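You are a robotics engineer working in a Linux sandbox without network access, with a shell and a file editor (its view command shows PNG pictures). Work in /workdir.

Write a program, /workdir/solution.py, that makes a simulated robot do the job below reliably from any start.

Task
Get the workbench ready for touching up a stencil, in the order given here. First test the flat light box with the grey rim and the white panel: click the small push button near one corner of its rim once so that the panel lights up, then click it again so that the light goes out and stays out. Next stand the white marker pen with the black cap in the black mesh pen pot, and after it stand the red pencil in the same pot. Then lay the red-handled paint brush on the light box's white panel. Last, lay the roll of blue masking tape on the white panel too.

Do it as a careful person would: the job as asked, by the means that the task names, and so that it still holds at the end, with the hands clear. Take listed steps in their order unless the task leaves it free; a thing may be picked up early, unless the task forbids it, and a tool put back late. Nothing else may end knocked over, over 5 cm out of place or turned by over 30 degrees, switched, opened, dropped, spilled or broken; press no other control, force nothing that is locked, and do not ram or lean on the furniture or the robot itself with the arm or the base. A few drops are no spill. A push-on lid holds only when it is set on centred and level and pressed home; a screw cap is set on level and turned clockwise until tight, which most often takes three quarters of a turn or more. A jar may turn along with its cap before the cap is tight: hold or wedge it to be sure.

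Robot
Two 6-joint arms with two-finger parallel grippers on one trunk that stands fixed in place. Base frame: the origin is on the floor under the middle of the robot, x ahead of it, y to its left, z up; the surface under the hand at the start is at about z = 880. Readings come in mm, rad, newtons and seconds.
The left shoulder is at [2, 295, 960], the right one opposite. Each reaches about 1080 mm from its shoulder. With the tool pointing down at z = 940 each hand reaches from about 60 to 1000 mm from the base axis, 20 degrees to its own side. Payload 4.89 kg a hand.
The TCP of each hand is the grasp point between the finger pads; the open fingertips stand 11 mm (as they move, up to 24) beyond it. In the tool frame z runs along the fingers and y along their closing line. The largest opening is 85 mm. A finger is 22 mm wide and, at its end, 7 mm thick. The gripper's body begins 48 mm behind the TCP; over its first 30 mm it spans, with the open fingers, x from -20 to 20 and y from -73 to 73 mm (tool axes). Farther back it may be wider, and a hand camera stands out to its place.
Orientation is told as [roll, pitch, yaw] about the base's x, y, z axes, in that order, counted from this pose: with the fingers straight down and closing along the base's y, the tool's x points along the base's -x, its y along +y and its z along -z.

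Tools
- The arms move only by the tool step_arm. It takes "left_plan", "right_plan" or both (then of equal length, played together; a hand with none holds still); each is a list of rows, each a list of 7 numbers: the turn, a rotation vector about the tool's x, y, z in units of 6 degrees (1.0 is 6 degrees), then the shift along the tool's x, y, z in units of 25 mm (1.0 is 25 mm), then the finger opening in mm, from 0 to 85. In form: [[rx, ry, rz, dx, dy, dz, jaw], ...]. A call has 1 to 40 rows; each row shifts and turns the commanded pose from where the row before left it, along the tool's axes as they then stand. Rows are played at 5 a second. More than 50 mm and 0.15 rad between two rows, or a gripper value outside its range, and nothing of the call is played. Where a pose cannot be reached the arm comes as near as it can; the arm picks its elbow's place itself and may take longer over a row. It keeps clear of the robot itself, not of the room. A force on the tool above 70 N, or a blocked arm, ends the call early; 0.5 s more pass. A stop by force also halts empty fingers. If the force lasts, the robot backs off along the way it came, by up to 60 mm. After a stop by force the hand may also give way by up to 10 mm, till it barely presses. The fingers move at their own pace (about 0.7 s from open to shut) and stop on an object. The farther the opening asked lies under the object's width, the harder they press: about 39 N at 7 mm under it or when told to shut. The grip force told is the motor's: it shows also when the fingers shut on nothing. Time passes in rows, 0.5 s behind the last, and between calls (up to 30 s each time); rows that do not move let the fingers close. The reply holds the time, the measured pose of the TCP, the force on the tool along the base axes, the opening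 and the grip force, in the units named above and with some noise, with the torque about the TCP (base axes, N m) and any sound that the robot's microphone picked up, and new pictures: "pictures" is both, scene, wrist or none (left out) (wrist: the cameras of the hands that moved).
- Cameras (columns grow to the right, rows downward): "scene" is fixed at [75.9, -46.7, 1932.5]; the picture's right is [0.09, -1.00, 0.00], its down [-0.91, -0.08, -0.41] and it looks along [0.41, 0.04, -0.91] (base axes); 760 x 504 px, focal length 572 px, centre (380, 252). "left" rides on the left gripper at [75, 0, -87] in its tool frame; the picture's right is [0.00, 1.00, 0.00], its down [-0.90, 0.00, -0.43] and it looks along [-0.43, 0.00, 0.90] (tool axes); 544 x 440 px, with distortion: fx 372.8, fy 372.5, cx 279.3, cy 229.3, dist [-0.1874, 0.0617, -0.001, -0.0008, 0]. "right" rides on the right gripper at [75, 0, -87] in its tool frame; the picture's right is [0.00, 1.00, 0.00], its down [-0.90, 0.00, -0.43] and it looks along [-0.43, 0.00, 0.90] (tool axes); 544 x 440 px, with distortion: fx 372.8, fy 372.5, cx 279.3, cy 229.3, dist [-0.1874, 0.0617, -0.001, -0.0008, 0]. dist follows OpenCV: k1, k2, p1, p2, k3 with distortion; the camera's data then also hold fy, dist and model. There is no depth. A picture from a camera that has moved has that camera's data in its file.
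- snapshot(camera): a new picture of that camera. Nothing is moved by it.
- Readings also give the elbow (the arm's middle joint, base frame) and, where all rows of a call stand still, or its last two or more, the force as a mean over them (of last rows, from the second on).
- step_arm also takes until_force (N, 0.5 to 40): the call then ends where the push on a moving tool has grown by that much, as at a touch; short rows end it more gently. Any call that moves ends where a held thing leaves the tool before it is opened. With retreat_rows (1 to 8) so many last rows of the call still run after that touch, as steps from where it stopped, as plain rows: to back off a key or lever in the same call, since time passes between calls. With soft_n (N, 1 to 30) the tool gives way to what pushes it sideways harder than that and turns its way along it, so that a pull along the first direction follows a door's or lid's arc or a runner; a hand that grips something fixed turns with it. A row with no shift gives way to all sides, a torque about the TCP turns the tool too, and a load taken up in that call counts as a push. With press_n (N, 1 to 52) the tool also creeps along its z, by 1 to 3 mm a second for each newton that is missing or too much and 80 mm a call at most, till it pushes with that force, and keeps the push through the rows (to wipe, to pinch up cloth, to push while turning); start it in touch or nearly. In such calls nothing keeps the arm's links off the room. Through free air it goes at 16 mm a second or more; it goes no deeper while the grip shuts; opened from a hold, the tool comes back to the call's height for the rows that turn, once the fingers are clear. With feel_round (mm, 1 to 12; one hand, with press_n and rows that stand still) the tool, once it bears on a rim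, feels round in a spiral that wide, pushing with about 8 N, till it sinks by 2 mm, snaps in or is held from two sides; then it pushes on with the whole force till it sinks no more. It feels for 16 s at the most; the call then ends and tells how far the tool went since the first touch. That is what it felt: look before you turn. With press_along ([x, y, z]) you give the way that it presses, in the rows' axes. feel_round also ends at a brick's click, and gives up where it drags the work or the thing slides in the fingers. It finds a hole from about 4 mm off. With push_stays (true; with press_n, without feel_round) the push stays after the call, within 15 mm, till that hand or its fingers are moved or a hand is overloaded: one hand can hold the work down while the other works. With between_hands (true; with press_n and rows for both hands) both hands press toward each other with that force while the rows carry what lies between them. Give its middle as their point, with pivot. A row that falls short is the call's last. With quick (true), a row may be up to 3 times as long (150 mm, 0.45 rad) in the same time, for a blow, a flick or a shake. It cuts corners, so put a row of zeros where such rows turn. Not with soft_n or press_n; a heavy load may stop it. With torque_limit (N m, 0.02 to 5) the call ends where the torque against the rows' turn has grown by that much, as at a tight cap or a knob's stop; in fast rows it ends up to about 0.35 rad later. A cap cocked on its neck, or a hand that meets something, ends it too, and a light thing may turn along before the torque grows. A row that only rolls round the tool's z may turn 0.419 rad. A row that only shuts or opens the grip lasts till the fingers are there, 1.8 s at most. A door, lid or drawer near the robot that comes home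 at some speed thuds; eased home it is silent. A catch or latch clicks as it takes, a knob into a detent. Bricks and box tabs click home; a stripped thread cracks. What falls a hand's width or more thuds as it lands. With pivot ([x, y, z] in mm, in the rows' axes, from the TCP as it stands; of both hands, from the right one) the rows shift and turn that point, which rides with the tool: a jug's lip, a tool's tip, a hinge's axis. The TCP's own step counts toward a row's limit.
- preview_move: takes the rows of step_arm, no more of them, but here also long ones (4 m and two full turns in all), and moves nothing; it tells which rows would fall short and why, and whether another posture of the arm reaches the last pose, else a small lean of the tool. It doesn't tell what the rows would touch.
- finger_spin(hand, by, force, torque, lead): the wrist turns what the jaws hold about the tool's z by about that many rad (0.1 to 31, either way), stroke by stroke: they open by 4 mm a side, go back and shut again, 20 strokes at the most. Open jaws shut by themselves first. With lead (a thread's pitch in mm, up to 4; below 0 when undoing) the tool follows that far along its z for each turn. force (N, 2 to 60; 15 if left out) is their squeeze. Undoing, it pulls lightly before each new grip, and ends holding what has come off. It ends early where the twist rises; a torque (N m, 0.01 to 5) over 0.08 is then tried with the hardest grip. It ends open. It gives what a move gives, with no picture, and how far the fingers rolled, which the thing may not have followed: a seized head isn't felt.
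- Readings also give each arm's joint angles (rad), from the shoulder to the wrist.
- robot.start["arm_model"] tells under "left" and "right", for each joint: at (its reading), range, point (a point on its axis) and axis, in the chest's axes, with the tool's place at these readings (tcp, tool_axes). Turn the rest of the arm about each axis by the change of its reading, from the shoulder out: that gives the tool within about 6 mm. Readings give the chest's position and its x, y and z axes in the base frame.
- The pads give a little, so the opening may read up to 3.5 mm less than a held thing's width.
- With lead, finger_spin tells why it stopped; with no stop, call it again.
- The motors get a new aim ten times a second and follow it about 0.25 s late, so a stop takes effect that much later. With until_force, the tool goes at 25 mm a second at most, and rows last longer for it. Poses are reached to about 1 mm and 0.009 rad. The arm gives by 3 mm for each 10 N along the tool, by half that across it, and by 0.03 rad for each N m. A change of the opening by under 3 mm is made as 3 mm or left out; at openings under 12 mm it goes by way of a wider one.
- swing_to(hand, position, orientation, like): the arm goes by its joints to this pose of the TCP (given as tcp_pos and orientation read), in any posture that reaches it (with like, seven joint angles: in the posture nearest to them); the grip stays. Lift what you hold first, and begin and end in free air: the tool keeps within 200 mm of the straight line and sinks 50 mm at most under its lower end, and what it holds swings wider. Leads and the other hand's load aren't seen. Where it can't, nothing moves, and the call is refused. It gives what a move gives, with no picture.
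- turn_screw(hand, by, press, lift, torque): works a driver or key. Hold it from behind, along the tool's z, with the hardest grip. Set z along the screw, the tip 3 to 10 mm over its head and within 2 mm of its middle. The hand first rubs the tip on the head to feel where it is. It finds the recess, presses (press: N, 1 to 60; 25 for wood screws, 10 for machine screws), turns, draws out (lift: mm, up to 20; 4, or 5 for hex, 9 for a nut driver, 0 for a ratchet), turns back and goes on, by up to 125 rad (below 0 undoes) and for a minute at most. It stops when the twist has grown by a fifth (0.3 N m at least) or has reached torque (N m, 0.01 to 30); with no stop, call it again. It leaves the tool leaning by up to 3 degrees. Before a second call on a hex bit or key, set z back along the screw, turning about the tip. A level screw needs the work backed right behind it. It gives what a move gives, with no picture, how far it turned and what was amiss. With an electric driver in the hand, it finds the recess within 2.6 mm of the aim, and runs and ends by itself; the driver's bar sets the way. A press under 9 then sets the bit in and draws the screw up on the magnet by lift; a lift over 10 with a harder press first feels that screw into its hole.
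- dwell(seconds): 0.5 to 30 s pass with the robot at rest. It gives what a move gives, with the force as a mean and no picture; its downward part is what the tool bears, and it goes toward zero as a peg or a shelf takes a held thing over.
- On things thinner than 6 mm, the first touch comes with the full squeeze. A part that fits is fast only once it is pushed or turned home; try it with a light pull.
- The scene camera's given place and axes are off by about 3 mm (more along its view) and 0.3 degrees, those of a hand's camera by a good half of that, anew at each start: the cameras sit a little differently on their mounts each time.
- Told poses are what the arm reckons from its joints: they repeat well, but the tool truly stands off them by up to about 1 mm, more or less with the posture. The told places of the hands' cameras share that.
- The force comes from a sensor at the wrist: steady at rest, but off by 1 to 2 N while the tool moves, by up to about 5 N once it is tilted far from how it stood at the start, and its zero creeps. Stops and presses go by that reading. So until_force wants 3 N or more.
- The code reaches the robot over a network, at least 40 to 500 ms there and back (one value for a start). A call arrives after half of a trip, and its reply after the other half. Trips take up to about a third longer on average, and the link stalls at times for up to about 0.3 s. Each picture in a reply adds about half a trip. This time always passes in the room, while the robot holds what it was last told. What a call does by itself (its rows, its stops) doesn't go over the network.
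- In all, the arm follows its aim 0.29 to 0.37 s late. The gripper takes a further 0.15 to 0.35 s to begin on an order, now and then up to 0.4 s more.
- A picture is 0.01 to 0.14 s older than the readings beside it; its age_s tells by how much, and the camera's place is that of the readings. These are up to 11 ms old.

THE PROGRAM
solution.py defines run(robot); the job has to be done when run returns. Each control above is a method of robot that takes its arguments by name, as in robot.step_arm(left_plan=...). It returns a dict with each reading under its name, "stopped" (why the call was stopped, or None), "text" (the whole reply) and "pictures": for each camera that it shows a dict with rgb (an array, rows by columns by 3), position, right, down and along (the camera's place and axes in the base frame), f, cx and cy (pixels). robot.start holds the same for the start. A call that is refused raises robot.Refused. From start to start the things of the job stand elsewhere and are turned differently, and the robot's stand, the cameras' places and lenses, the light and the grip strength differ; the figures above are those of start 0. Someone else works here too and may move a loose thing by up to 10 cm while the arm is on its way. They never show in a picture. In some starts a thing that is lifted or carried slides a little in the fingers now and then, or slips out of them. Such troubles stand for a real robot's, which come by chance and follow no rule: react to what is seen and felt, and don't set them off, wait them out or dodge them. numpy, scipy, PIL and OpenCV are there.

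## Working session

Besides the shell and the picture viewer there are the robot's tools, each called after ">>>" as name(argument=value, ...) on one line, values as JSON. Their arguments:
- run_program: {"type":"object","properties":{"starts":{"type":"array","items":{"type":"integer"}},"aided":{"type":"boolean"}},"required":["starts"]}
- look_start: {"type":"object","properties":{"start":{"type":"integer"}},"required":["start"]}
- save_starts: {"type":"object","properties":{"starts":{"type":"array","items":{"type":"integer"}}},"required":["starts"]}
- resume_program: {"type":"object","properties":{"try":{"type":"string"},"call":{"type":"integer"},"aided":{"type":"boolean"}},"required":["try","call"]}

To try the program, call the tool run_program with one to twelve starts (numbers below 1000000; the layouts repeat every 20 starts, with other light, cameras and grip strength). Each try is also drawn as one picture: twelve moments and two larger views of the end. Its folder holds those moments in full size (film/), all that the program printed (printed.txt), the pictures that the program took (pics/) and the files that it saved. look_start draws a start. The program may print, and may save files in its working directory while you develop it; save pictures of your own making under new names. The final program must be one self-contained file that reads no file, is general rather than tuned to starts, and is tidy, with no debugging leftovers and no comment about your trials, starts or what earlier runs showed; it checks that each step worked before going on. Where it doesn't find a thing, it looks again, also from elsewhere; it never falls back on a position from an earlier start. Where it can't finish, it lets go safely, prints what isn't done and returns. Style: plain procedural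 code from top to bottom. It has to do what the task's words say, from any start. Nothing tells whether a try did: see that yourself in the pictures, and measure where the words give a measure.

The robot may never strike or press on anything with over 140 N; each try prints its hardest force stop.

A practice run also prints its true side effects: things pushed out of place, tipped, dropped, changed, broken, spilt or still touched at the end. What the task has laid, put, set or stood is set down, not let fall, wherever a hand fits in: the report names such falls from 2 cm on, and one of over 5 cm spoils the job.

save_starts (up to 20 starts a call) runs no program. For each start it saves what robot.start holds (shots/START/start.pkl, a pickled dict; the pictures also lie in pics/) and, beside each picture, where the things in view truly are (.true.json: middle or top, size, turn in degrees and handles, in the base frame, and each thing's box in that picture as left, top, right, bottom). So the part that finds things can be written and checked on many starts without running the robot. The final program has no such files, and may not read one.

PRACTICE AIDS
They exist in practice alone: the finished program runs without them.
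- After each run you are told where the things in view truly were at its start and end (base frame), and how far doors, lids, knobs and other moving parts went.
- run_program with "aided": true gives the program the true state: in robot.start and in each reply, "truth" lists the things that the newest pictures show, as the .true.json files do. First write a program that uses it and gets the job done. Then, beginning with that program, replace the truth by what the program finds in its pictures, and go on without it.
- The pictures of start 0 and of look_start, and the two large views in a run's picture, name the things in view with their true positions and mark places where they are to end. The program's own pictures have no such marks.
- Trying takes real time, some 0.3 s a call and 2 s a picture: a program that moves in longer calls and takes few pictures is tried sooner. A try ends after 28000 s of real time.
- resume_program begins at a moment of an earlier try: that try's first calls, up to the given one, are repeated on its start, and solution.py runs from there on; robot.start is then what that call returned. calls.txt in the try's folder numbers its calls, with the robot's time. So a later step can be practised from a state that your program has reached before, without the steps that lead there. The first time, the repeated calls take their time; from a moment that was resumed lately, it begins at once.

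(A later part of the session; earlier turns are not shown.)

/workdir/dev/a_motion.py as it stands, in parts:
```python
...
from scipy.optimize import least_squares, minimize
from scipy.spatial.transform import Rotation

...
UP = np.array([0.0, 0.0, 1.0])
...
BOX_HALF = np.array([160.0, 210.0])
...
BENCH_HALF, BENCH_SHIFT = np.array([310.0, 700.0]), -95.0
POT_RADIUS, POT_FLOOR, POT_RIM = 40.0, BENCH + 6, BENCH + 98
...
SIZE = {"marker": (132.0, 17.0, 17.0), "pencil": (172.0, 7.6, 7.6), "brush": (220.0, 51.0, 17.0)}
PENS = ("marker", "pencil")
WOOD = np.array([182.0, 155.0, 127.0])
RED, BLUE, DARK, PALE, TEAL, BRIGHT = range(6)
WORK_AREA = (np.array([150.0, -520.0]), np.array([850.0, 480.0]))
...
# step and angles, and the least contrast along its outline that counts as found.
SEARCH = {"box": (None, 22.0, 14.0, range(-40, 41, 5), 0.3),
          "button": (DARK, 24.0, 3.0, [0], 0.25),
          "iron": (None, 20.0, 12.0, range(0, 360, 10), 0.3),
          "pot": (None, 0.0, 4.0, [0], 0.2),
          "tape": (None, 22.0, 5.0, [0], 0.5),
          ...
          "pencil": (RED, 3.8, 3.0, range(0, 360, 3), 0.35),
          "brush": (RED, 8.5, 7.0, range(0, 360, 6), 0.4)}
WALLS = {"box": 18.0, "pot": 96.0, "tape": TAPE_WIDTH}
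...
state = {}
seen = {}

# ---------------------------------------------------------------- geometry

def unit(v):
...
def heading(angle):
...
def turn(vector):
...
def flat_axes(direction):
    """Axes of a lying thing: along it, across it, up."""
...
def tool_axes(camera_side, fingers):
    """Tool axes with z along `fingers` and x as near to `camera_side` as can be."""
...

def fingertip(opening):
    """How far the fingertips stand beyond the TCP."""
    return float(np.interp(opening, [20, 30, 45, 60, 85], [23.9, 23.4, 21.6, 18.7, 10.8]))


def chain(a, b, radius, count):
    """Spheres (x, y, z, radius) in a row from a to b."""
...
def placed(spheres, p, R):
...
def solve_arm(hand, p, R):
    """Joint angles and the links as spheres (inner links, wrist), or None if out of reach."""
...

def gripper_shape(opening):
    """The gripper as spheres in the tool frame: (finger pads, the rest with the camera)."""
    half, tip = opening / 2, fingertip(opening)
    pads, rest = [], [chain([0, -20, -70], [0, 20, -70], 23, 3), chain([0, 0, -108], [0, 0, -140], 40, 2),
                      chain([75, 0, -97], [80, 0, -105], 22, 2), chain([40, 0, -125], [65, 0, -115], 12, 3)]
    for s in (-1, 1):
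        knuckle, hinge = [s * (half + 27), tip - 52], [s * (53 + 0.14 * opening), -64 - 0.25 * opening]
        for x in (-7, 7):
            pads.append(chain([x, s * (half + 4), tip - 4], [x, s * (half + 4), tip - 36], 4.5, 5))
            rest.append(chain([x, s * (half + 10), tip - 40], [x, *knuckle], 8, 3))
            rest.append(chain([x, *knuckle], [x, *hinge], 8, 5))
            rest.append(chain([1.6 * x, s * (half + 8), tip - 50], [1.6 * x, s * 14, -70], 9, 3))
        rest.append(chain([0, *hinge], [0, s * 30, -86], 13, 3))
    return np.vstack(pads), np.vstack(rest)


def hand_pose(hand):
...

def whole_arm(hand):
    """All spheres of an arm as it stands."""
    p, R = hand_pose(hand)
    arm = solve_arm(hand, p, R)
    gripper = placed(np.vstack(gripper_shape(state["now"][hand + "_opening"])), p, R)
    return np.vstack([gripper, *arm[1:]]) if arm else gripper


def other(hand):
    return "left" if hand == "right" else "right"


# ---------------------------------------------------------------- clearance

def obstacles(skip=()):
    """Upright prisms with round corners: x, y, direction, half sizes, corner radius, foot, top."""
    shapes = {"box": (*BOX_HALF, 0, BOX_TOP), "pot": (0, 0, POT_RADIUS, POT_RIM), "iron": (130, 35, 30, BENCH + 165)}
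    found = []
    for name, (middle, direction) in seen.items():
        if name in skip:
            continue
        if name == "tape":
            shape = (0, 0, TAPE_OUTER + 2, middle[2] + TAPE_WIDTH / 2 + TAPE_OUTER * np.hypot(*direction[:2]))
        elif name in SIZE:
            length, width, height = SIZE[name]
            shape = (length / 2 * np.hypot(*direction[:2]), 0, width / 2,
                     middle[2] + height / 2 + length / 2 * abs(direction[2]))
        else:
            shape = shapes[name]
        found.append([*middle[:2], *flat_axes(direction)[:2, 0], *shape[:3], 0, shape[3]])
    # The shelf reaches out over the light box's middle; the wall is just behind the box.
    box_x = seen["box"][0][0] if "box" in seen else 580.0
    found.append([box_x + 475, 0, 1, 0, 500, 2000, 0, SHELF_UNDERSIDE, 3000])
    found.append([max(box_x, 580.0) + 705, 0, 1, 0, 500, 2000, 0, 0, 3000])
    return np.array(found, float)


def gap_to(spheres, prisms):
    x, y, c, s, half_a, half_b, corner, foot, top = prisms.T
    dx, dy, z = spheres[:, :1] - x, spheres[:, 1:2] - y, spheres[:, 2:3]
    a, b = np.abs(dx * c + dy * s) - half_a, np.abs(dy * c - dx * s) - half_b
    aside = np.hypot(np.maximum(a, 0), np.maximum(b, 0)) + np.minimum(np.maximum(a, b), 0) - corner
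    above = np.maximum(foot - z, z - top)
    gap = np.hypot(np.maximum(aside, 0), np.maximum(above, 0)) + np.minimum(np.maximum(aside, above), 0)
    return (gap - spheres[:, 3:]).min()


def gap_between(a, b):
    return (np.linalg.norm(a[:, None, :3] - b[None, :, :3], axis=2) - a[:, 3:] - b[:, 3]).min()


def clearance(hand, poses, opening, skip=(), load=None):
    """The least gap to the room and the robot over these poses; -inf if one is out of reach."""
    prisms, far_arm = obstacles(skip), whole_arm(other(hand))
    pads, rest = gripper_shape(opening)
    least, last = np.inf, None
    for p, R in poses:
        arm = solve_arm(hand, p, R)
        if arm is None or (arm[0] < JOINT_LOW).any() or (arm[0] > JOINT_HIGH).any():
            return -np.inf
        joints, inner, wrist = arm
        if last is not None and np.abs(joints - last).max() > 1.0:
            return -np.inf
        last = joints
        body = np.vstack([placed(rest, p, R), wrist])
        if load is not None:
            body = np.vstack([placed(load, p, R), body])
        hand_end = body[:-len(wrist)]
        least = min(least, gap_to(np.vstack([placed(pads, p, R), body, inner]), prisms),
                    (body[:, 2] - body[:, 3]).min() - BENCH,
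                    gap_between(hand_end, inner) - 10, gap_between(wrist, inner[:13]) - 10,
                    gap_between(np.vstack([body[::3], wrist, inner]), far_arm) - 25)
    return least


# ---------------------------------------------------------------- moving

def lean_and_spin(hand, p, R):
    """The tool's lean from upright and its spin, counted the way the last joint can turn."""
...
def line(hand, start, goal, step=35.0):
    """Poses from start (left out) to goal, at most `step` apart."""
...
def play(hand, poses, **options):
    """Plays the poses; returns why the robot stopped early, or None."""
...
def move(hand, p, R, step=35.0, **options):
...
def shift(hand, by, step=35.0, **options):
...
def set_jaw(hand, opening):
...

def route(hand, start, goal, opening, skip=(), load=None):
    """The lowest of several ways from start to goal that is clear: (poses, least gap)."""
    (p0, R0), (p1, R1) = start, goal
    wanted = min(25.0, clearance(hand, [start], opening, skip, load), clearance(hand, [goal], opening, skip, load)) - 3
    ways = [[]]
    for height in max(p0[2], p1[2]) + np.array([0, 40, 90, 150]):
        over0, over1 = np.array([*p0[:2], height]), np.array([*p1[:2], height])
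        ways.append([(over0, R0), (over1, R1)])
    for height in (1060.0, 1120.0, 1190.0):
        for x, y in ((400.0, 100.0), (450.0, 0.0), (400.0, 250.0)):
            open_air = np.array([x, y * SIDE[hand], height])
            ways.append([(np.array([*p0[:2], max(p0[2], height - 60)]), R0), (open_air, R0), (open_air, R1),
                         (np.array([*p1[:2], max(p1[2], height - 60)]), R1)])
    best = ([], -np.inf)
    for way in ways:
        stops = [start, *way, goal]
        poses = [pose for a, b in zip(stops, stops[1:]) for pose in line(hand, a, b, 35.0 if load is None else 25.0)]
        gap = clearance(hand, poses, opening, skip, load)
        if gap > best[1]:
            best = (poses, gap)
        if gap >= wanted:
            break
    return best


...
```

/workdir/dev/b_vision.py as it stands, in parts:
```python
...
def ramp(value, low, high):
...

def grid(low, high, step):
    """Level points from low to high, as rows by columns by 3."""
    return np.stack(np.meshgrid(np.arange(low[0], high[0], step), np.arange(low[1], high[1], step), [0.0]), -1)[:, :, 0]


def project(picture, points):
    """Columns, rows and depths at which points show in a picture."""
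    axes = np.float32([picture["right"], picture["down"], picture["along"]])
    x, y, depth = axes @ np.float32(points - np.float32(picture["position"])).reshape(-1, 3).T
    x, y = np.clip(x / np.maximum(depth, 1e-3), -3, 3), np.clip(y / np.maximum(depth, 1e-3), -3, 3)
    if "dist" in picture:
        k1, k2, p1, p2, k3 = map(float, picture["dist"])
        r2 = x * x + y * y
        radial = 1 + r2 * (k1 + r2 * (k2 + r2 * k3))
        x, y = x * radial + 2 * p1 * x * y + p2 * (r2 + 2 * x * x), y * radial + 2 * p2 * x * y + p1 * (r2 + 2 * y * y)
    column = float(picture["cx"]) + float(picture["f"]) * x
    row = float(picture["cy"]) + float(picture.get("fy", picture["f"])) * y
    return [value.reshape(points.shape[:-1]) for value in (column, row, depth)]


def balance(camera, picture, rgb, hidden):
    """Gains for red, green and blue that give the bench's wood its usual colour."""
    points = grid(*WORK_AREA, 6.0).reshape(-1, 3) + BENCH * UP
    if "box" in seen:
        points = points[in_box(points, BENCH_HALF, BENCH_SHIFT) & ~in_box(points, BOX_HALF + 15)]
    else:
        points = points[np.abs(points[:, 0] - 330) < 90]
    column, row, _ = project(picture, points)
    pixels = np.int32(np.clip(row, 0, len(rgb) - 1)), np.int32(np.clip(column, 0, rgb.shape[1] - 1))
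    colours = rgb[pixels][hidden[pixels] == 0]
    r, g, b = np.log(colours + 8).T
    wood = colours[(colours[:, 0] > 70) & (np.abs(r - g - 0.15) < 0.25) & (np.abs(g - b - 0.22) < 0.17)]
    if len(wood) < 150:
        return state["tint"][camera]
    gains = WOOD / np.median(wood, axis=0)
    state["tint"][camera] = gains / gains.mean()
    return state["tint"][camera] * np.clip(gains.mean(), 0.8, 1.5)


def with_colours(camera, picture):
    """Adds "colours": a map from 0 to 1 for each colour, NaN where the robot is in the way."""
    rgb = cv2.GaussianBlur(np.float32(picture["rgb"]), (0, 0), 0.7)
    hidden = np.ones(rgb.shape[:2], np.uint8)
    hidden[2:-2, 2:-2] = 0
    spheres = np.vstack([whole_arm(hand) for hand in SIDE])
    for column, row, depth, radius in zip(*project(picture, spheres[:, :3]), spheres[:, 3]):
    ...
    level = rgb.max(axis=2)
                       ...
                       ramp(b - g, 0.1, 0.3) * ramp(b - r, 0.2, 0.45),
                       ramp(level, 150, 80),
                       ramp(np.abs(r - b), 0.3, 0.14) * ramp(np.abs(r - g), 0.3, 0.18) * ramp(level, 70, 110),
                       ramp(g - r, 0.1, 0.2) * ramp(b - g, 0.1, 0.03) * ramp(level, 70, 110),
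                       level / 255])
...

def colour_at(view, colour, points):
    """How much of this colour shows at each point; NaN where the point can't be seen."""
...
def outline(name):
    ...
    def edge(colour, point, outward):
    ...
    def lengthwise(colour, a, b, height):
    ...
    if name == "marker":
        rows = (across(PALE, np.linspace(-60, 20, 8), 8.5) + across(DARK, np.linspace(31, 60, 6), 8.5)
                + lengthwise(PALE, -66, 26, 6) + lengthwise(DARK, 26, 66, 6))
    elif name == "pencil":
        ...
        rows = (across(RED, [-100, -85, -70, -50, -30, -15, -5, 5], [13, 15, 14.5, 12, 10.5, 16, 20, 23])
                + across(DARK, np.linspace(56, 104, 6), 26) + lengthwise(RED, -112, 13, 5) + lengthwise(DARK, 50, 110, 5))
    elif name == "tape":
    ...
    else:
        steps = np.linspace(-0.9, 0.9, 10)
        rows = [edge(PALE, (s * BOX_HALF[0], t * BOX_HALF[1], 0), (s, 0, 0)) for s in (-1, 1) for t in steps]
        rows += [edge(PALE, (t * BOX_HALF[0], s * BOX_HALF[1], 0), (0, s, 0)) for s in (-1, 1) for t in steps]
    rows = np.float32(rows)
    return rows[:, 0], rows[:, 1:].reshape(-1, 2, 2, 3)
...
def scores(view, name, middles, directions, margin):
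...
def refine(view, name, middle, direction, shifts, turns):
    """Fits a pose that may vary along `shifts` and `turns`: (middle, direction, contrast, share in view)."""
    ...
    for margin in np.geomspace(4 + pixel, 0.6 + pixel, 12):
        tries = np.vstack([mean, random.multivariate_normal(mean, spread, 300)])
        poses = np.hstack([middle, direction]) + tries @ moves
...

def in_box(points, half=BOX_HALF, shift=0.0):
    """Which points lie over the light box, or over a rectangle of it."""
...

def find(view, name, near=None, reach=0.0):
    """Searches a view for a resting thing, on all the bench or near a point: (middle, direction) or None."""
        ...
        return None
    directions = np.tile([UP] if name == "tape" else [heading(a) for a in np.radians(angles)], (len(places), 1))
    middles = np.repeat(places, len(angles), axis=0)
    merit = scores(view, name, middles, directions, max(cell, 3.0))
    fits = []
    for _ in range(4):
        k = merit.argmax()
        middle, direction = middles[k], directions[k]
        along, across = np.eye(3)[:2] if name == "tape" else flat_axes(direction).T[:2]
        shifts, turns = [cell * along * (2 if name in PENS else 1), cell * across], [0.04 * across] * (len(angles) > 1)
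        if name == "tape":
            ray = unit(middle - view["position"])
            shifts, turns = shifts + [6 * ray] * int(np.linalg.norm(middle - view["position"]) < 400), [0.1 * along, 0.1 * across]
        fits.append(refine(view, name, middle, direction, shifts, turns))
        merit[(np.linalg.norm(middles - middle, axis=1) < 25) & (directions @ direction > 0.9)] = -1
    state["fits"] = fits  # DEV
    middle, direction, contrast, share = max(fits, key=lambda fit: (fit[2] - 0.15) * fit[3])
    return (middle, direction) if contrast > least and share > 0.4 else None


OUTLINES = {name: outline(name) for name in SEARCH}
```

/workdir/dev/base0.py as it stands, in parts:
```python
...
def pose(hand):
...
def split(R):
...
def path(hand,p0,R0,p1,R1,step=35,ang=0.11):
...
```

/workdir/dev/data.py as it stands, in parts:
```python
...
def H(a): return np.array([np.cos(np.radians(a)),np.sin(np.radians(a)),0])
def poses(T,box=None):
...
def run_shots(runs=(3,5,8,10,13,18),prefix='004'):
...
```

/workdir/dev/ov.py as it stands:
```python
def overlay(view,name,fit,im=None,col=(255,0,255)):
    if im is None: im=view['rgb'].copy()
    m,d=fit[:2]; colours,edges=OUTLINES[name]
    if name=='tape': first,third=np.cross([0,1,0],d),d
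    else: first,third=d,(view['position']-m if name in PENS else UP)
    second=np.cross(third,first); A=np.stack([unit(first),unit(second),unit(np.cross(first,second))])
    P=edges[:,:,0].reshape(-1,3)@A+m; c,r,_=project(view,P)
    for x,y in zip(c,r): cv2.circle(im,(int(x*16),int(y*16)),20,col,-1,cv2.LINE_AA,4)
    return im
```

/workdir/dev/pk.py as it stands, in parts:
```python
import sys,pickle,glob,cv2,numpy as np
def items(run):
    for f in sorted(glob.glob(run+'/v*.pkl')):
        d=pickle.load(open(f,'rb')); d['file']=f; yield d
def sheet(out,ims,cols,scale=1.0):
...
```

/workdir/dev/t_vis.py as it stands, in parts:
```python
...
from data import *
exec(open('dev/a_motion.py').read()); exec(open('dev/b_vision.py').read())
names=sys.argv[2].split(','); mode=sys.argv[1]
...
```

View /workdir/dev/s.png

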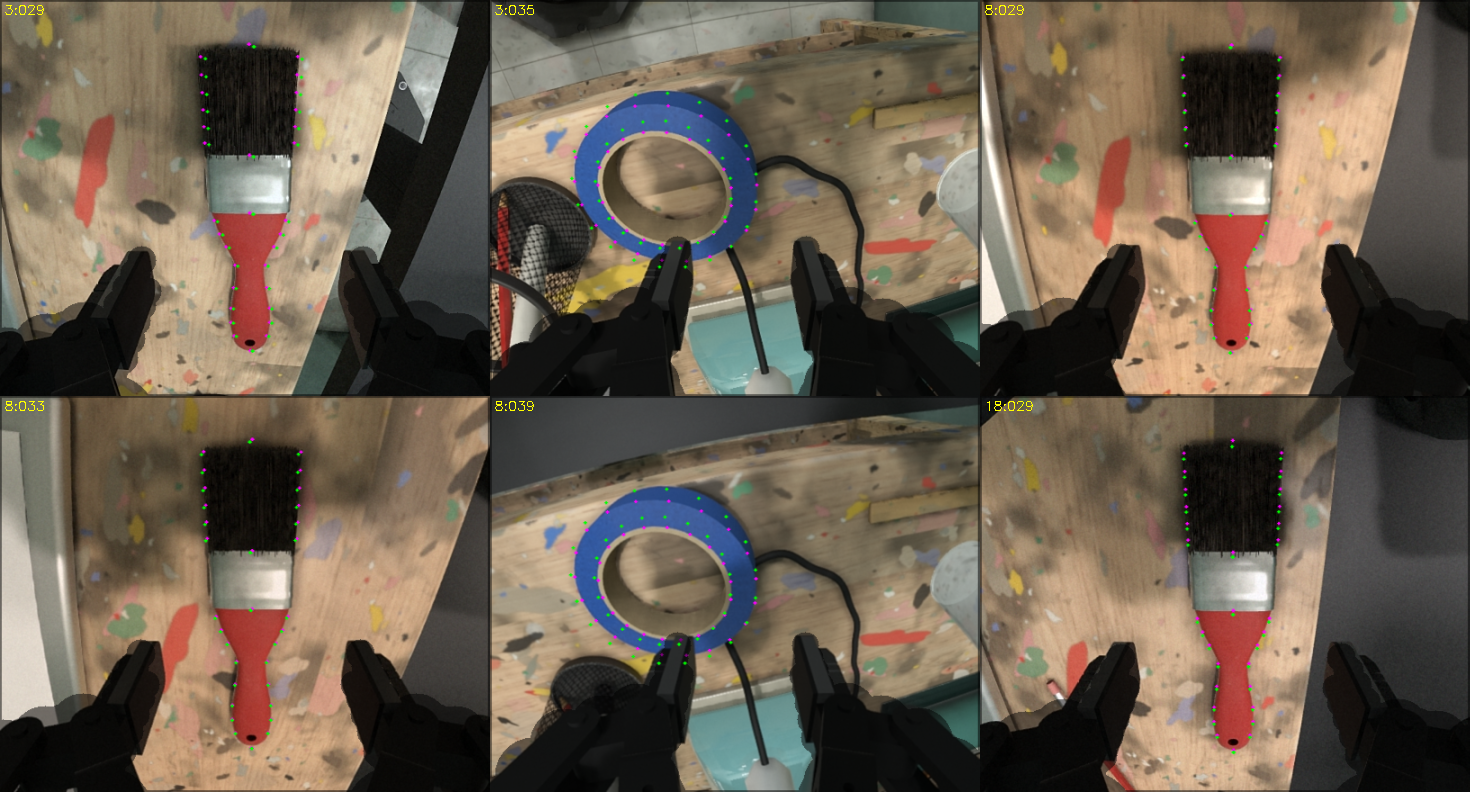

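```bash
cd /workdir && python3 - <<'E'
s=open('dev/b_vision.py').read()
s=s.replace("                       ramp(level, 150, 80),\n","                       ramp(level, 150, 80),\n                       ramp(level, 100, 55),\n")
s=s.replace("across(DARK, np.linspace(56, 104, 6), 26) + lengthwise(RED, -112, 13, 5) + lengthwise(DARK, 50, 110, 5))","across(BLACK, np.linspace(56, 104, 6), 26) + lengthwise(RED, -112, 13, 5)\n                + lengthwise(BLACK, 50, 110, 5))")
old=s[s.index("    directions = np.tile([UP]"):s.index("OUTLINES = {")]
new='''    middles = np.repeat(places, len(angles), axis=0)
    directions = np.tile([UP] if name == "tape" else [heading(a) for a in np.radians(angles)], (len(places), 1))

    def freedom(middle, direction):
        if name == "tape":
            ray = middle - view["position"]
            depth = [6 * unit(ray)] if np.linalg.norm(ray) < 450 else []
            return [*cell * np.eye(3)[:2], *depth], 0.1 * np.eye(3)[:2]
        along, across, _ = flat_axes(direction).T
        return [cell * along * (2 if name in PENS else 1), cell * across], [0.04 * across] if len(angles) > 1 else []

    return best_fit(view, name, middles, directions, cell, freedom, least)


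def find_standing(view, name):
    """Searches a view for a pen that stands in the pot: (middle, direction) or None."""
    length, width, _ = SIZE[name]
    room = POT_RADIUS - 3 - width / 2
    places = [np.zeros(3)] + [share * room * heading(a) for share, count in ((0.5, 10), (1, 24))
                              for a in np.arange(count) * 2 * np.pi / count]
    feet = np.repeat(places, len(places), axis=0) + [*seen["pot"][0][:2], POT_FLOOR + width / 4]
    rising = np.tile(places, (len(places), 1)) + [*seen["pot"][0][:2], POT_RIM] - feet
    rising /= np.linalg.norm(rising, axis=1, keepdims=True)
    middles = feet + rising * length / 2
    return best_fit(view, name, np.vstack([middles, middles]), np.vstack([rising, -rising]), 3.0,
                    lambda middle, direction: ([*3 * np.eye(3)[:2], UP], 0.04 * np.eye(3)[:2]), 0.3)


def find_held(view, hand, name):
    """Fits a held thing, which may have slid or swung between the pads: (middle, direction) or None."""
    p, R = hand_pose(hand)
    middle, direction = state["grip"][hand][1:]
    x, y, z = R.T
    swings = [R @ turn([0, angle, 0]) for angle in np.radians(np.arange(-60, 61, 4))]
    slides = [a * x + b * z for a in range(-24, 25, 4) for b in range(-24, 25, 4)]
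    pads = np.array([0.0, 0.0, 12.0])
    middles = np.array([p + R @ pads + swing @ (middle - pads) + slide for swing in swings for slide in slides])
    directions = np.repeat([swing @ direction for swing in swings], len(slides), axis=0)
    return best_fit(view, name, middles, directions, 3.0,
                    lambda middle, direction: ([3 * x, 2 * y, 3 * z], [0.05 * np.cross(y, direction), 0.02 * y]), 0.3)


'''
s=s.replace(old,new)
s=s.replace('''def in_box(''','''def best_fit(view, name, middles, directions, margin, freedom, least):
    """Refines the likeliest of these poses; gives the best as (middle, direction) if it is good enough."""
    merit = scores(view, name, middles, directions, margin)
    fits = []
    for _ in range(4):
        k = merit.argmax()
        fits.append(refine(view, name, middles[k], directions[k], *freedom(middles[k], directions[k])))
        merit[(np.linalg.norm(middles - middles[k], axis=1) < 25) & (directions @ directions[k] > 0.9)] = -1
    state["fits"] = fits  # DEV
    middle, direction, contrast, share = max(fits, key=lambda fit: (fit[2] - 0.15) * fit[3])
    state["fit"] = (round(float(contrast), 2), round(float(share), 2))  # DEV
    return (middle, direction) if contrast > least and share > 0.4 else None


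def in_box(''',1)
open('dev/b_vision.py','w').write(s)
s=open('dev/a_motion.py').read()
s=s.replace("RED, BLUE, DARK, PALE, TEAL, BRIGHT = range(6)","RED, BLUE, DARK, BLACK, PALE, TEAL, BRIGHT = range(7)")
s=s.replace('"pot": (None, 0.0, 4.0, [0], 0.2)','"pot": (None, 0.0, 4.0, [0], 0.62)').replace('(DARK, 24.0, 3.0, [0], 0.25)','(DARK, 24.0, 3.0, [0], 0.55)').replace('range(-40, 41, 5), 0.3)','range(-40, 41, 5), 0.5)').replace('range(0, 360, 10), 0.3)','range(0, 360, 10), 0.4)').replace('range(0, 360, 6), 0.4)}','range(0, 360, 6), 0.5)}')
open('dev/a_motion.py','w').write(s)
s=open('dev/data.py').read()
s=s.replace("H(-135)","H(-80)")
open('dev/data.py','w').write(s)
E
cat > dev/t_held.py <<'E'
import sys,time; sys.path.insert(0,'dev')
from data import *
exec(open('dev/a_motion.py').read()); exec(open('dev/b_vision.py').read()); exec(open('dev/ov.py').read())
N={"marker":"black marker","pencil":"pencil","brush":"paint brush","tape":"masking tape"}
ims=[]; last={}
for d in run_shots():
    tag=d['tag'] or ''; h=d['camera']
    if h=='scene': 
        P=poses(d['truth'])
        if 'box' in P: seen['box']=P['box']
        continue
    n=tag.split(' ')[0]; state['now']=d['now']; state['tint']={h:np.ones(3)}; P=poses(d['truth']); T=d['truth']
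    p,R=hand_pose(h)
    if tag.endswith('low') and n in P:
        m,dr=R.T@(P[n][0]-p),R.T@P[n][1]; state['grip']={h:(n,m,dr)}
        v=with_colours(h,d['picture']); f=find(v,n,P[n][0],30)
        print(d['file'],tag,state['fit'],f and (R.T@(f[0]-P[n][0])).round(1))
    elif h in state.get('grip',{}) and any(tag.endswith(k) for k in('lifted','over pot','over box','in pot')) and state['grip'][h][0]==n and N[n] in T:
        v=with_colours(h,d['picture']); t=time.time(); f=find_held(v,h,n); _,m,dr=state['grip'][h]
        o=''
        if f:
            fm,fd=R.T@(f[0]-p),R.T@f[1]; s=np.sign(dr@m)*SIZE[n][0]/2 if n in SIZE else 0
            o='mid %s ang %.1f foot %s'%((fm-m).round(0),np.degrees(np.arccos(np.clip(fd@dr,-1,1))),(fm+s*fd-m-s*dr).round(0))
        print('    ',tag,state['fit'],o)
    elif tag.endswith('top pot'):
        v=with_colours(h,d['picture']); f=find(v,'pot',P['pot'][0],60); print('  pot',state['fit'],f and (f[0]-P['pot'][0])[:2].round(1)); seen['pot']=f or P['pot']; im=d['picture']['rgb'].copy()
        for k in PENS:
            g=find_standing(v,k); t=T.get(N[k])
            print('    standing',k,state['fit'],g and t and ((g[0]-t['centre']).round(0),round(np.degrees(np.arccos(abs(g[1][2])))),t['tilt']))
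            if g: overlay(v,k,g,im)
        ims.append((d['file'],im[:300,120:420]))
sheet('dev/s.png',ims,6,0.9)
E
python3 dev/t_held.py
```

```text
3:008 marker low (0.61, 0.94) None
     marker lifted (0.86, 0.61) mid [ -2.  -3. -10.] ang 3.1 foot [-3. -3. -7.]
     marker over pot (0.39, 0.44) mid [ 23.   2. -50.] ang 23.1 foot [ 27.   1. -76.]
     marker in pot (0.54, 0.72) mid [ 4. -1.  9.] ang 4.8 foot [ 6. -2.  4.]
  pot (0.66, 1.0) [ 1.6 -3.4]
    standing marker (0.59, 1.0) (array([ 0., -3.,  7.]), 11, 14)
    standing pencil (0.13, 1.0) None
3:019 pencil low (0.96, 0.95) [-1.5 -2.6 -0.6]
     pencil lifted (1.0, 0.74) mid [-5. -3. -5.] ang 1.5 foot [-6. -3. -3.]
     pencil over pot (1.0, 0.74) mid [-3. -3. -6.] ang 0.6 foot [-3. -4. -7.]
     pencil in pot (0.93, 0.79) mid [-19.  -3.  -2.] ang 43.9 foot [-70.  -5.  37.]
  pot (0.55, 1.0) None
    standing marker (0.46, 1.0) (array([ 1., -1.,  8.]), 17, 16)
    standing pencil (0.89, 1.0) (array([-14.,  -5.,  11.]), 32, 65)
3:030 brush low (0.72, 0.78) [ 0.1 -2.4 -0.5]
     brush lifted (0.91, 0.72) mid [ 0. -2. -8.] ang 2.7 foot [ 0. -0. -3.]
     brush over box (0.74, 0.72) mid [-1. -2. -7.] ang 3.3 foot [-0. -0. -1.]
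3:036 tape low (1.0, 0.6) [-2.9  0.8  2.6]
     tape lifted (1.0, 0.35) 
     tape over box (1.0, 0.35) 
5:008 marker low (0.66, 0.94) [2.9 0.9 0.5]
     marker lifted (0.89, 0.61) mid [-0.  0. -6.] ang 2.8 foot [-1.  0. -3.]
     marker over pot (0.24, 0.61) 
     marker in pot (0.23, 0.67) 
  pot (0.71, 1.0) [-1.6  1.1]
    standing marker (0.61, 1.0) (array([-5.,  1.,  6.]), 14, 13)
    standing pencil (0.4, 1.0) (array([-37., 158.,  87.]), 7, 0)
5:019 pencil low (0.96, 0.89) [ 0.7 -0.2  0.6]
     pencil lifted (0.91, 0.84) mid [-3.  1. -1.] ang 10.8 foot [-12.   2.  12.]
     pencil over pot (1.0, 0.79) mid [-1.  2. -3.] ang 5.1 foot [-5.  4.  3.]
     pencil in pot (1.0, 0.84) mid [-11.   2.   4.] ang 26.5 foot [-37.   4.  33.]
  pot (0.64, 1.0) [-1.6  1. ]
    standing marker (0.58, 1.0) (array([-0.,  1., 16.]), 5, 23)
    standing pencil (0.97, 1.0) (array([-5.,  2.,  5.]), 33, 59)
5:030 brush low (0.74, 0.78) [ 3.1  1.7 -0.5]
     brush lifted (0.94, 0.78) mid [-1.  1. -5.] ang 2.9 foot [-1.  1.  0.]
     brush over box (0.75, 0.78) mid [ 1.  2. -6.] ang 3.1 foot [1. 2. 0.]
5:036 tape low (1.0, 0.6) [0.8 0.9 0.5]
     tape lifted (1.0, 0.3) 
     tape over box (1.0, 0.3) 
8:008 marker low (0.69, 1.0) [ 1.  -0.3 -0. ]
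     marker lifted (0.84, 0.83) mid [ 1. -0. -8.] ang 0.3 foot [ 0. -0. -8.]
     marker over pot (0.58, 0.67) mid [-1.  1.  8.] ang 7.5 foot [3. 1. 0.]
     marker in pot (0.36, 0.72) mid [-2.  2. 10.] ang 21.3 foot [  6.   2. -13.]
  pot (0.79, 1.0) [1.4 1.3]
    standing marker (0.26, 1.0) None
    standing pencil (0.13, 1.0) None
8:019 pencil low (0.85, 0.89) [0.4 0.9 0.5]
     pencil lifted (0.95, 0.79) mid [ 3.  1. -8.] ang 7.9 foot [-3. -0.  2.]
     pencil over pot (0.93, 0.84) mid [-7.  1.  1.] ang 25.5 foot [-33.   1.  29.]
     pencil in pot (0.99, 0.79) mid [-26.   1.  16.] ang 34.2 foot [-63.   2.  50.]
  pot (0.68, 1.0) [0.5 1.5]
    standing marker (0.32, 1.0) (array([ 21., -36.,  -0.]), 13, 166)
    standing pencil (0.9, 1.0) (array([-1.,  4., 13.]), 23, 64)
8:030 brush low (0.64, 0.56) [ 1.   1.2 -0.5]
     brush lifted (0.25, 0.22) 
8:034 brush low (0.89, 0.78) [ 1.8  1.2 -0.5]
     brush lifted (0.92, 0.78) mid [-2.  1. -5.] ang 2.6 foot [-2. -0. -0.]
     brush over box (0.79, 0.78) mid [-2.  1. -5.] ang 2.5 foot [-2. -0. -0.]
8:040 tape low (1.0, 0.6) [-2.5  0.3  4.5]
     tape lifted (1.0, 0.4) 
     tape over box (1.0, 0.4) 
10:008 marker low (0.66, 0.94) [ 0.4  2.  -0.4]
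     marker lifted (0.86, 0.61) mid [  1.   3. -13.] ang 3.4 foot [-0.  3. -9.]
     marker over pot (0.31, 0.5) mid [ 15.   2. -32.] ang 9.5 foot [ 10.   2. -22.]
     marker in pot (0.39, 0.61) mid [14.  2. -9.] ang 5.1 foot [12.  5. -4.]
  pot (0.6, 1.0) None
    standing marker (0.58, 1.0) (array([-3.,  1.,  7.]), 14, 13)
    standing pencil (0.14, 1.0) None
10:019 pencil low (0.76, 0.95) [-2.4  1.6 -1.1]
     pencil lifted (0.73, 0.79) mid [18.  2. 19.] ang 20.4 foot [ 28.   2. -10.]
     pencil over pot (0.92, 0.84) mid [  1.   2. -12.] ang 24.0 foot [-23.   5.  15.]
     pencil in pot (0.99, 0.79) mid [-20.   2.   4.] ang 35.5 foot [-58.   4.  40.]
  pot (0.61, 1.0) None
    standing marker (0.5, 1.0) (array([11.,  7.,  9.]), 8, 16)
    standing pencil (0.99, 1.0) (array([-2.,  2.,  1.]), 36, 58)
10:030 brush low (0.65, 0.78) [-2.3 -0.1 -0.5]
     brush lifted (0.87, 0.72) mid [ 0.  1. -9.] ang 1.2 foot [ 0.  0. -6.]
     brush over box (0.74, 0.72) mid [ 2.  1. -9.] ang 4.7 foot [ 2. -0. -0.]
10:036 tape low (1.0, 0.6) [ 0.5 -1.5 -0.5]
     tape lifted (1.0, 0.3) 
     tape over box (1.0, 0.3) 
13:008 marker low (0.6, 1.0) None
     marker lifted (0.8, 0.78) mid [ 1. -1. -9.] ang 0.4 foot [  1.  -2. -10.]
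     marker over pot (0.52, 0.78) mid [-0. -2.  0.] ang 12.9 foot [  6.  -1. -14.]
     marker in pot (0.28, 0.83) 
  pot (0.8, 1.0) [-1.5  1.3]
    standing marker (0.4, 1.0) (array([-2.,  1., -1.]), 24, 165)
    standing pencil (0.15, 1.0) None
13:019 pencil low (0.69, 0.89) [0.8 0.3 0.7]
     pencil lifted (0.6, 0.89) mid [12. -0. 11.] ang 13.7 foot [ 0. -1. 27.]
     pencil over pot (0.92, 0.79) mid [-11.  -1.   5.] ang 25.5 foot [-37.  -0.  33.]
     pencil in pot (0.97, 0.79) mid [-19.  -1.  14.] ang 25.3 foot [-45.  -1.  41.]
  pot (0.7, 1.0) [-1.5  1.4]
    standing marker (0.32, 1.0) (array([ 20., -30.,   0.]), 13, 165)
    standing pencil (0.8, 1.0) (array([-22.,  -5.,   7.]), 31, 57)
13:030 brush low (0.8, 0.78) [ 2.2 -1.8 -0.5]
     brush lifted (0.92, 0.78) mid [ 0. -1. -5.] ang 2.4 foot [ 0. -2.  0.]
     brush over box (0.69, 0.78) mid [ 1. -1. -5.] ang 3.7 foot [ 1. -2.  2.]
13:036 tape low (1.0, 0.6) [ 2.9 -1.  -0.9]
     tape lifted (1.0, 0.3) 
     tape over box (1.0, 0.3) 
18:008 marker low (0.66, 0.94) [ 1.5 -0.2 -0. ]
     marker lifted (0.89, 0.61) mid [-0. -0. -8.] ang 3.3 foot [-2.  0. -5.]
     marker over pot (0.28, 0.67) 
     marker in pot (0.23, 0.61) 
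  pot (0.74, 1.0) [-1.4 -0.9]
    standing marker (0.61, 1.0) (array([-4., -1.,  6.]), 14, 13)
    standing pencil (0.16, 1.0) None
18:019 pencil low (0.53, 0.89) [-0.  -0.6  0.2]
     pencil lifted (0.72, 1.0) mid [32. -1. 17.] ang 39.1 foot [-12.  -0.  55.]
     pencil over pot (1.0, 0.79) mid [-2. -1. -4.] ang 6.5 foot [-7. -1.  4.]
     pencil in pot (0.99, 0.79) mid [ 1. -1. -7.] ang 8.6 foot [-6. -1.  3.]
  pot (0.75, 1.0) [-1.2 -1. ]
    standing marker (0.53, 1.0) (array([-4., -1.,  6.]), 14, 13)
    standing pencil (0.14, 1.0) None
18:030 brush low (0.6, 0.78) [ 2.2  0.7 -0.5]
     brush lifted (0.83, 0.78) mid [-1.  0. -7.] ang 4.7 foot [-1.  1.  2.]
     brush over box (0.78, 0.72) mid [ 3.  1. -9.] ang 2.0 foot [ 3.  2. -5.]
18:036 tape low (1.0, 0.6) [ 1.  -0.5 -0.3]
     tape lifted (0.99, 0.3) 
     tape over box (1.0, 0.3) 
```

View /workdir/dev/s.png

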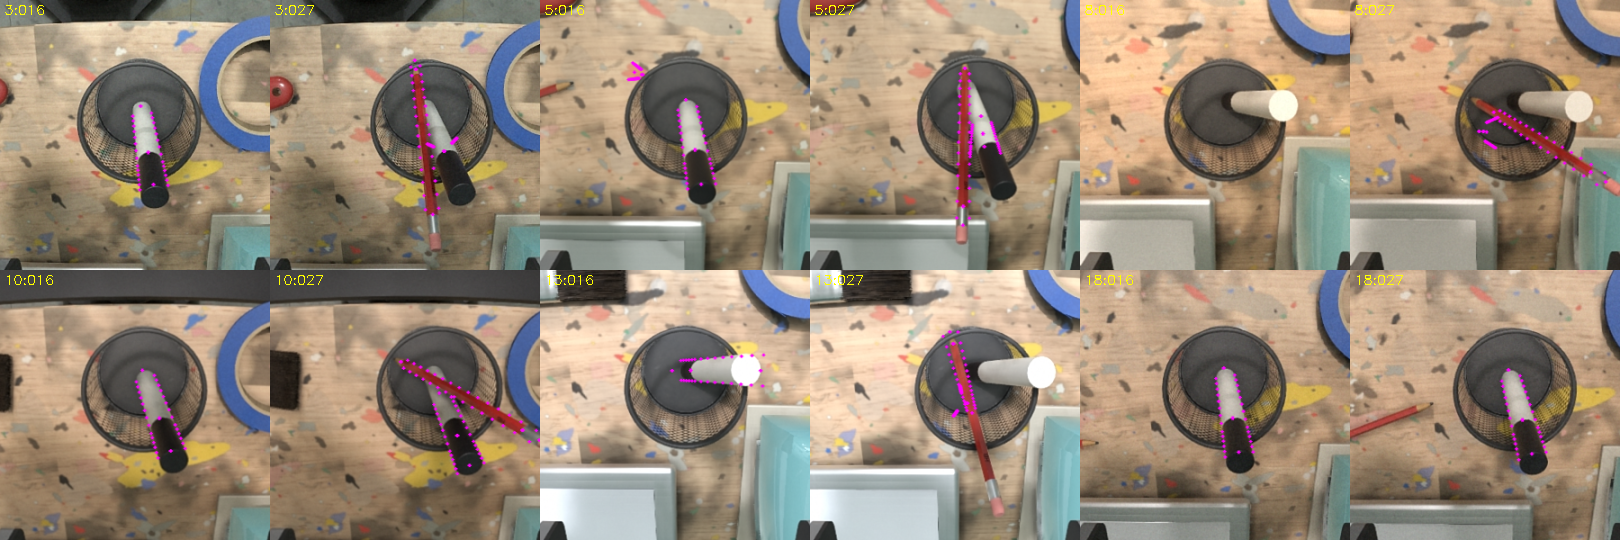

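```bash
cd /workdir && df -h . | tail -1 && du -sh runs && cp dev/a_motion.py dev/a_motion_v1.py && python3 - <<'E'
s=open('dev/a_motion.py').read()
head='''"""Gets the workbench ready: tests the light box, stands the marker and the pencil in
the pen pot, and lays the brush and the masking tape on the light box's panel."""
from functools import lru_cache

import cv2
import numpy as np
from scipy.spatial.transform import Rotation

# All lengths are in mm, in the base frame unless said otherwise.
UP = np.array([0.0, 0.0, 1.0])
DOWN = np.diag([-1.0, 1.0, -1.0])
SIDE = {"left": 1, "right": -1}
JOINT_LOW = np.array([-2.9, -1.55, 0.2, -1.05, 0.4, -2.95])
JOINT_HIGH = np.array([2.9, 1.85, 2.72, 4.6, 2.74, 2.95])
UPPER_ARM, FOREARM, WRIST_SIDE, WRIST_LINK, HAND_LENGTH = 425.0, 392.0, 134.0, 100.0, 242.0
# A hand's camera in the tool frame, and the way in which it looks past the fingers.
CAMERA, CAMERA_RAY = np.array([75.0, 0.0, -87.0]), np.array([-0.31, 0.0, 0.95])

BENCH = 880.0
SHELF_UNDERSIDE = BENCH + 510
WORK_AREA = (np.array([150.0, -520.0]), np.array([850.0, 480.0]))
# Rectangles in the light box's own axes: half sizes, and how far their middles lie along its x.
BOX = (np.array([160.0, 210.0]), 0.0)
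PANEL = (np.array([126.0, 185.0]), -9.0)
BENCH_TOP = (np.array([310.0, 700.0]), -95.0)
BOX_TOP = BENCH + 22
BUTTON = np.array([140.0, 165.0, 2.0])
POT_RADIUS, POT_FLOOR, POT_RIM = 40.0, BENCH + 6, BENCH + 98
TAPE_OUTER, TAPE_CORE, TAPE_INNER, TAPE_WIDTH = 56.0, 41.0, 38.0, 25.0
# Length, width and height of the long things as they lie.
SIZE = {"marker": (132.0, 17.0, 17.0), "pencil": (172.0, 7.6, 7.6), "brush": (220.0, 51.0, 17.0)}
PENS = ("marker", "pencil")
THINGS = ("box", "iron", "pot", "marker", "pencil", "brush", "tape")

WOOD = np.array([182.0, 155.0, 127.0])
RED, BLUE, DARK, BLACK, PALE, TEAL, BRIGHT = range(7)
# For each thing: the colour at its middle, the height of that middle, the search's
# step and angles, and the least contrast along its outline that counts as found.
SEARCH = {"box": (None, 22.0, 14.0, range(-40, 41, 5), 0.5),
          "button": (DARK, 24.0, 3.0, [0], 0.55),
          "iron": (None, 20.0, 12.0, range(0, 360, 10), 0.45),
          "pot": (None, 0.0, 4.0, [0], 0.62),
          "tape": (None, 18.0, 5.0, [0], 0.5),
          "marker": (PALE, 8.5, 5.0, range(0, 360, 6), 0.62),
          "pencil": (RED, 3.8, 3.0, range(0, 360, 3), 0.42),
          "brush": (RED, 8.5, 7.0, range(0, 360, 6), 0.55)}
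WALLS = {"box": 18.0, "pot": 96.0, "tape": TAPE_WIDTH}

# The robot, its last reply, the jaws' orders, what each hand holds and how far the job is.
state = {}
# The things as last seen, each as (middle, unit direction).
seen = {}


'''
geo=s[s.index('# ---------------------------------------------------------------- geometry'):s.index('def whole_arm')]
geo=geo.replace('''def fingertip(''','''def leaning(azimuth, tilt):
    """Tool axes with the fingers leaning toward `azimuth` and the camera on the other side."""
    return turn(azimuth * UP) @ turn([0, -tilt, 0]) @ DOWN


def angle_between(a, b):
    return np.arccos(np.clip((np.trace(a.T @ b) - 1) / 2, -1, 1))


def within(points, rectangle, margin=0.0):
    """Which points lie in a rectangle that goes with the light box, grown by `margin`."""
    (middle, direction), (half, shift) = seen["box"], rectangle
    return (np.abs(((points - middle) @ flat_axes(direction))[..., :2] - [shift, 0]) < half + margin).all(axis=-1)


def ground(points):
    return np.where(within(points, BOX), BOX_TOP, BENCH) if "box" in seen else BENCH


def grid(low, high, step):
    """Level points from low to high, as rows by columns by 3."""
    xs, ys = np.arange(low[0], high[0], step), np.arange(low[1], high[1], step)
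    return np.stack(np.meshgrid(xs, ys, [0.0]), axis=-1)[:, :, 0]


def fingertip(''')
geo=geo.replace("def gripper_shape(opening):","@lru_cache\ndef gripper_shape(opening):")
rest='''def other(hand):
    return "left" if hand == "right" else "right"


def whole_arm(hand):
    """All spheres of an arm as it stands."""
    p, R = hand_pose(hand)
    arm = solve_arm(hand, p, R)
    gripper = placed(np.vstack(gripper_shape(round(state["now"][hand + "_opening"]))), p, R)
    return np.vstack([gripper, *arm[1:]]) if arm else gripper


# ---------------------------------------------------------------- clearance

def ring(middle, axis, radius, thickness):
    first = unit(np.cross([0.0, 1.0, 0.01], axis))
    angles = np.radians(np.arange(0, 360, 12))[:, None]
    points = middle + radius * (np.cos(angles) * first + np.sin(angles) * np.cross(axis, first))
    return np.column_stack([points, np.full(len(points), thickness)])


def body(name, middle, direction):
    """A small thing as spheres."""
    if name == "tape":
        return ring(middle, direction, TAPE_OUTER - 11, TAPE_WIDTH / 2)
    length, width, height = SIZE[name]
    if name in PENS:
        return chain(middle - direction * (length - width) / 2, middle + direction * (length - width) / 2, width / 2, 18)
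    strips = [chain([a, side, 0], [b, side, 0], height / 2, 8)
              for a, b, sides in ((-104, -8, (-6, 6)), (8, 102, (-17, 0, 17))) for side in sides]
    return placed(np.vstack(strips), middle, flat_axes(direction))


def surroundings(hand, opening, skip=(), loaded=False):
    """What a hand has to keep clear of, and its own shape.

    Large things are upright prisms with round corners: x, y, direction, half sizes, corner radius, foot, top.
    """
    shapes = {"box": (*BOX[0], 0, 0, BOX_TOP), "pot": (0, 0, POT_RADIUS, 0, POT_RIM),
              "iron": (125, 33, 30, 0, BENCH + 165)}
    # The shelf reaches out over the light box's middle; the wall is just behind the box.
    box_x = seen["box"][0][0] if "box" in seen else 580.0
    prisms = [[box_x + 475, 0, 1, 0, 500, 2000, 0, SHELF_UNDERSIDE, 3000], [box_x + 705, 0, 1, 0, 500, 2000, 0, 0, 3000]]
    spheres = [np.array([[0.0, 0.0, 0.0, 0.0]])]
    for name, (middle, direction) in seen.items():
        if name == "pot":
            spheres.append(ring(np.array([*middle[:2], POT_RIM - 3]), UP, POT_RADIUS - 1, 3.0))
        if name in shapes and name not in skip:
            prisms.append([*middle[:2], *direction[:2], *shapes[name]])
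        elif name not in skip:
            spheres.append(body(name, middle, direction))
    pads, rest = gripper_shape(round(opening))
    if loaded:
        rest = np.vstack([rest, state["held"][hand]["shape"]])
    return {"hand": hand, "prisms": np.array(prisms, float), "spheres": np.vstack(spheres),
            "far arm": whole_arm(other(hand)), "pads": pads, "rest": rest}


'''+s[s.index('def gap_to'):s.index('def gap_between')]+'''def gap_between(a, b):
    return (cdist(a[:, :3], b[:, :3]) - a[:, 3:] - b[:, 3]).min()


def gaps(room, poses):
    """Yields the least gap to the room and the robot at each pose; -inf where it is out of reach."""
    last = None
    for p, R in poses:
        arm = solve_arm(room["hand"], p, R)
        if (arm is None or (arm[0] < JOINT_LOW).any() or (arm[0] > JOINT_HIGH).any()
                or last is not None and np.abs(arm[0] - last).max() > 1.0):
            yield -np.inf
            return
        last, inner, wrist = arm
        rest = placed(room["rest"], p, R)
        outer = np.vstack([rest, wrist])
        whole = np.vstack([placed(room["pads"], p, R), outer, inner])
        yield min(gap_to(whole, room["prisms"]), gap_between(whole, room["spheres"]),
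                  (outer[:, 2] - outer[:, 3]).min() - BENCH, gap_between(whole, room["far arm"]) - 20,
                  gap_between(rest, inner) - 10, gap_between(wrist, inner[:13]) - 10)


def clearance(room, poses):
    return min(gaps(room, poses))


'''+s[s.index('# ---------------------------------------------------------------- moving'):s.index('def route')]+'''def is_at(hand, p, R, distance, angle):
    at, axes = hand_pose(hand)
    return np.linalg.norm(at - p) < distance and angle_between(axes, R) < angle


def spin_needed(hand, p, R):
    return abs(lean_and_spin(hand, p, R)[1] - lean_and_spin(hand, *hand_pose(hand))[1])


def ways(hand, start, goal):
    """Lists of stops from start to goal, the short and low ones first."""
    (p0, R0), (p1, R1) = start, goal
    between = line(hand, start, goal)
    halfway = between[(len(between) - 1) // 2][1]
    found = [[]]
    for rise in (0, 40, 90, 150, 220):
        height = max(p0[2], p1[2]) + rise
        over0, over1 = (np.array([*p0[:2], height]), R0), (np.array([*p1[:2], height]), R1)
        found += [[over0, over1], [over0], [over1]]
        for via in grid((260, -300), (600, 420), 80).reshape(-1, 3) + height * UP:
            found += [[over0, (via, halfway), over1], [(via, halfway), over1], [over0, (via, R0), (via, R1), over1]]

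    def effort(stops):
        points = np.array([p for p, _ in stops])
        return np.linalg.norm(np.diff(points, axis=0), axis=1).sum() + 2 * points[:, 2].max() + 10 * len(stops)

    return sorted(([start, *way, goal] for way in found), key=effort)


def route(room, start, goal, step):
    """The first way that keeps well clear, else the clearest: its poses, or None if each would touch."""
    hand = room["hand"]
    ends = [(pose[0], clearance(room, [pose])) for pose in (start, goal)]
    touching = min(2.0, ends[0][1] - 1.5)
    if ends[1][1] < touching or ends[1][1] == -np.inf:
        return None
    best, best_spare = None, -np.inf
    for stops in ways(hand, start, goal):
        if any(clearance(room, [stop]) < touching for stop in stops[1:-1]):
            continue
        poses = [pose for a, b in zip(stops, stops[1:]) for pose in line(hand, a, b, step)]
        spare = np.inf
        for (p, _), gap in zip(poses, gaps(room, poses)):
            wanted = min(22.0, *(end_gap - 3 + 0.1 * np.linalg.norm(p - end) for end, end_gap in ends))
            spare = min(spare, gap - wanted) if gap >= touching and gap > -np.inf else -np.inf
            if spare <= best_spare:
                break
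        else:
            best, best_spare = poses, spare + 2
            if spare >= 0:
                break
    log("   route", hand, best and len(best), round(best_spare, 1), [round(e[1]) if e[1] > -999 else None for e in ends], best and round(max(p[2] for p, _ in best)))  # DEV
    return best


def travel(hand, p, R, skip=()):
    """Goes to a pose by a clear way; tells whether the hand got there."""
    loaded = state["held"][hand] is not None
    opening = state["now"][hand + "_opening"]
    room = surroundings(hand, opening if loaded else max(opening, state["jaw"][hand]), skip, loaded)
    poses = route(room, hand_pose(hand), (p, R), 25.0 if loaded else 35.0)
    if not poses or play(hand, poses):
        return False
    if 2 < np.linalg.norm(hand_pose(hand)[0] - p) < 20 and move(hand, p, R):
        return False
    return is_at(hand, p, R, 6, 0.06)


def park(hand):
    """Takes a hand off to its own side, out of the scene camera's way."""
    for x, y, z in ((420.0, 345.0, 1130.0), (420.0, 345.0, 1200.0)):
        p = np.array([x, y * SIDE[hand], z])
        if is_at(hand, p, DOWN, 10, 0.1) or travel(hand, p, DOWN):
            return True
    return False
'''
head=head.replace("from scipy.spatial.transform","from scipy.spatial.distance import cdist\nfrom scipy.spatial.transform")
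open('dev/a_motion.py','w').write(head+geo+rest)

s=open('dev/b_vision.py').read()
s=s[:s.index('def grid')]+s[s.index('def project'):]
s=s[:s.index('def in_box')]+s[s.index('def find(view'):]
s=s.replace("points[in_box(points, BENCH_HALF, BENCH_SHIFT) & ~in_box(points, BOX_HALF + 15)]","points[within(points, BENCH_TOP) & ~within(points, BOX, 15)]")
s=s.replace('''        steps = np.linspace(-0.9, 0.9, 10)
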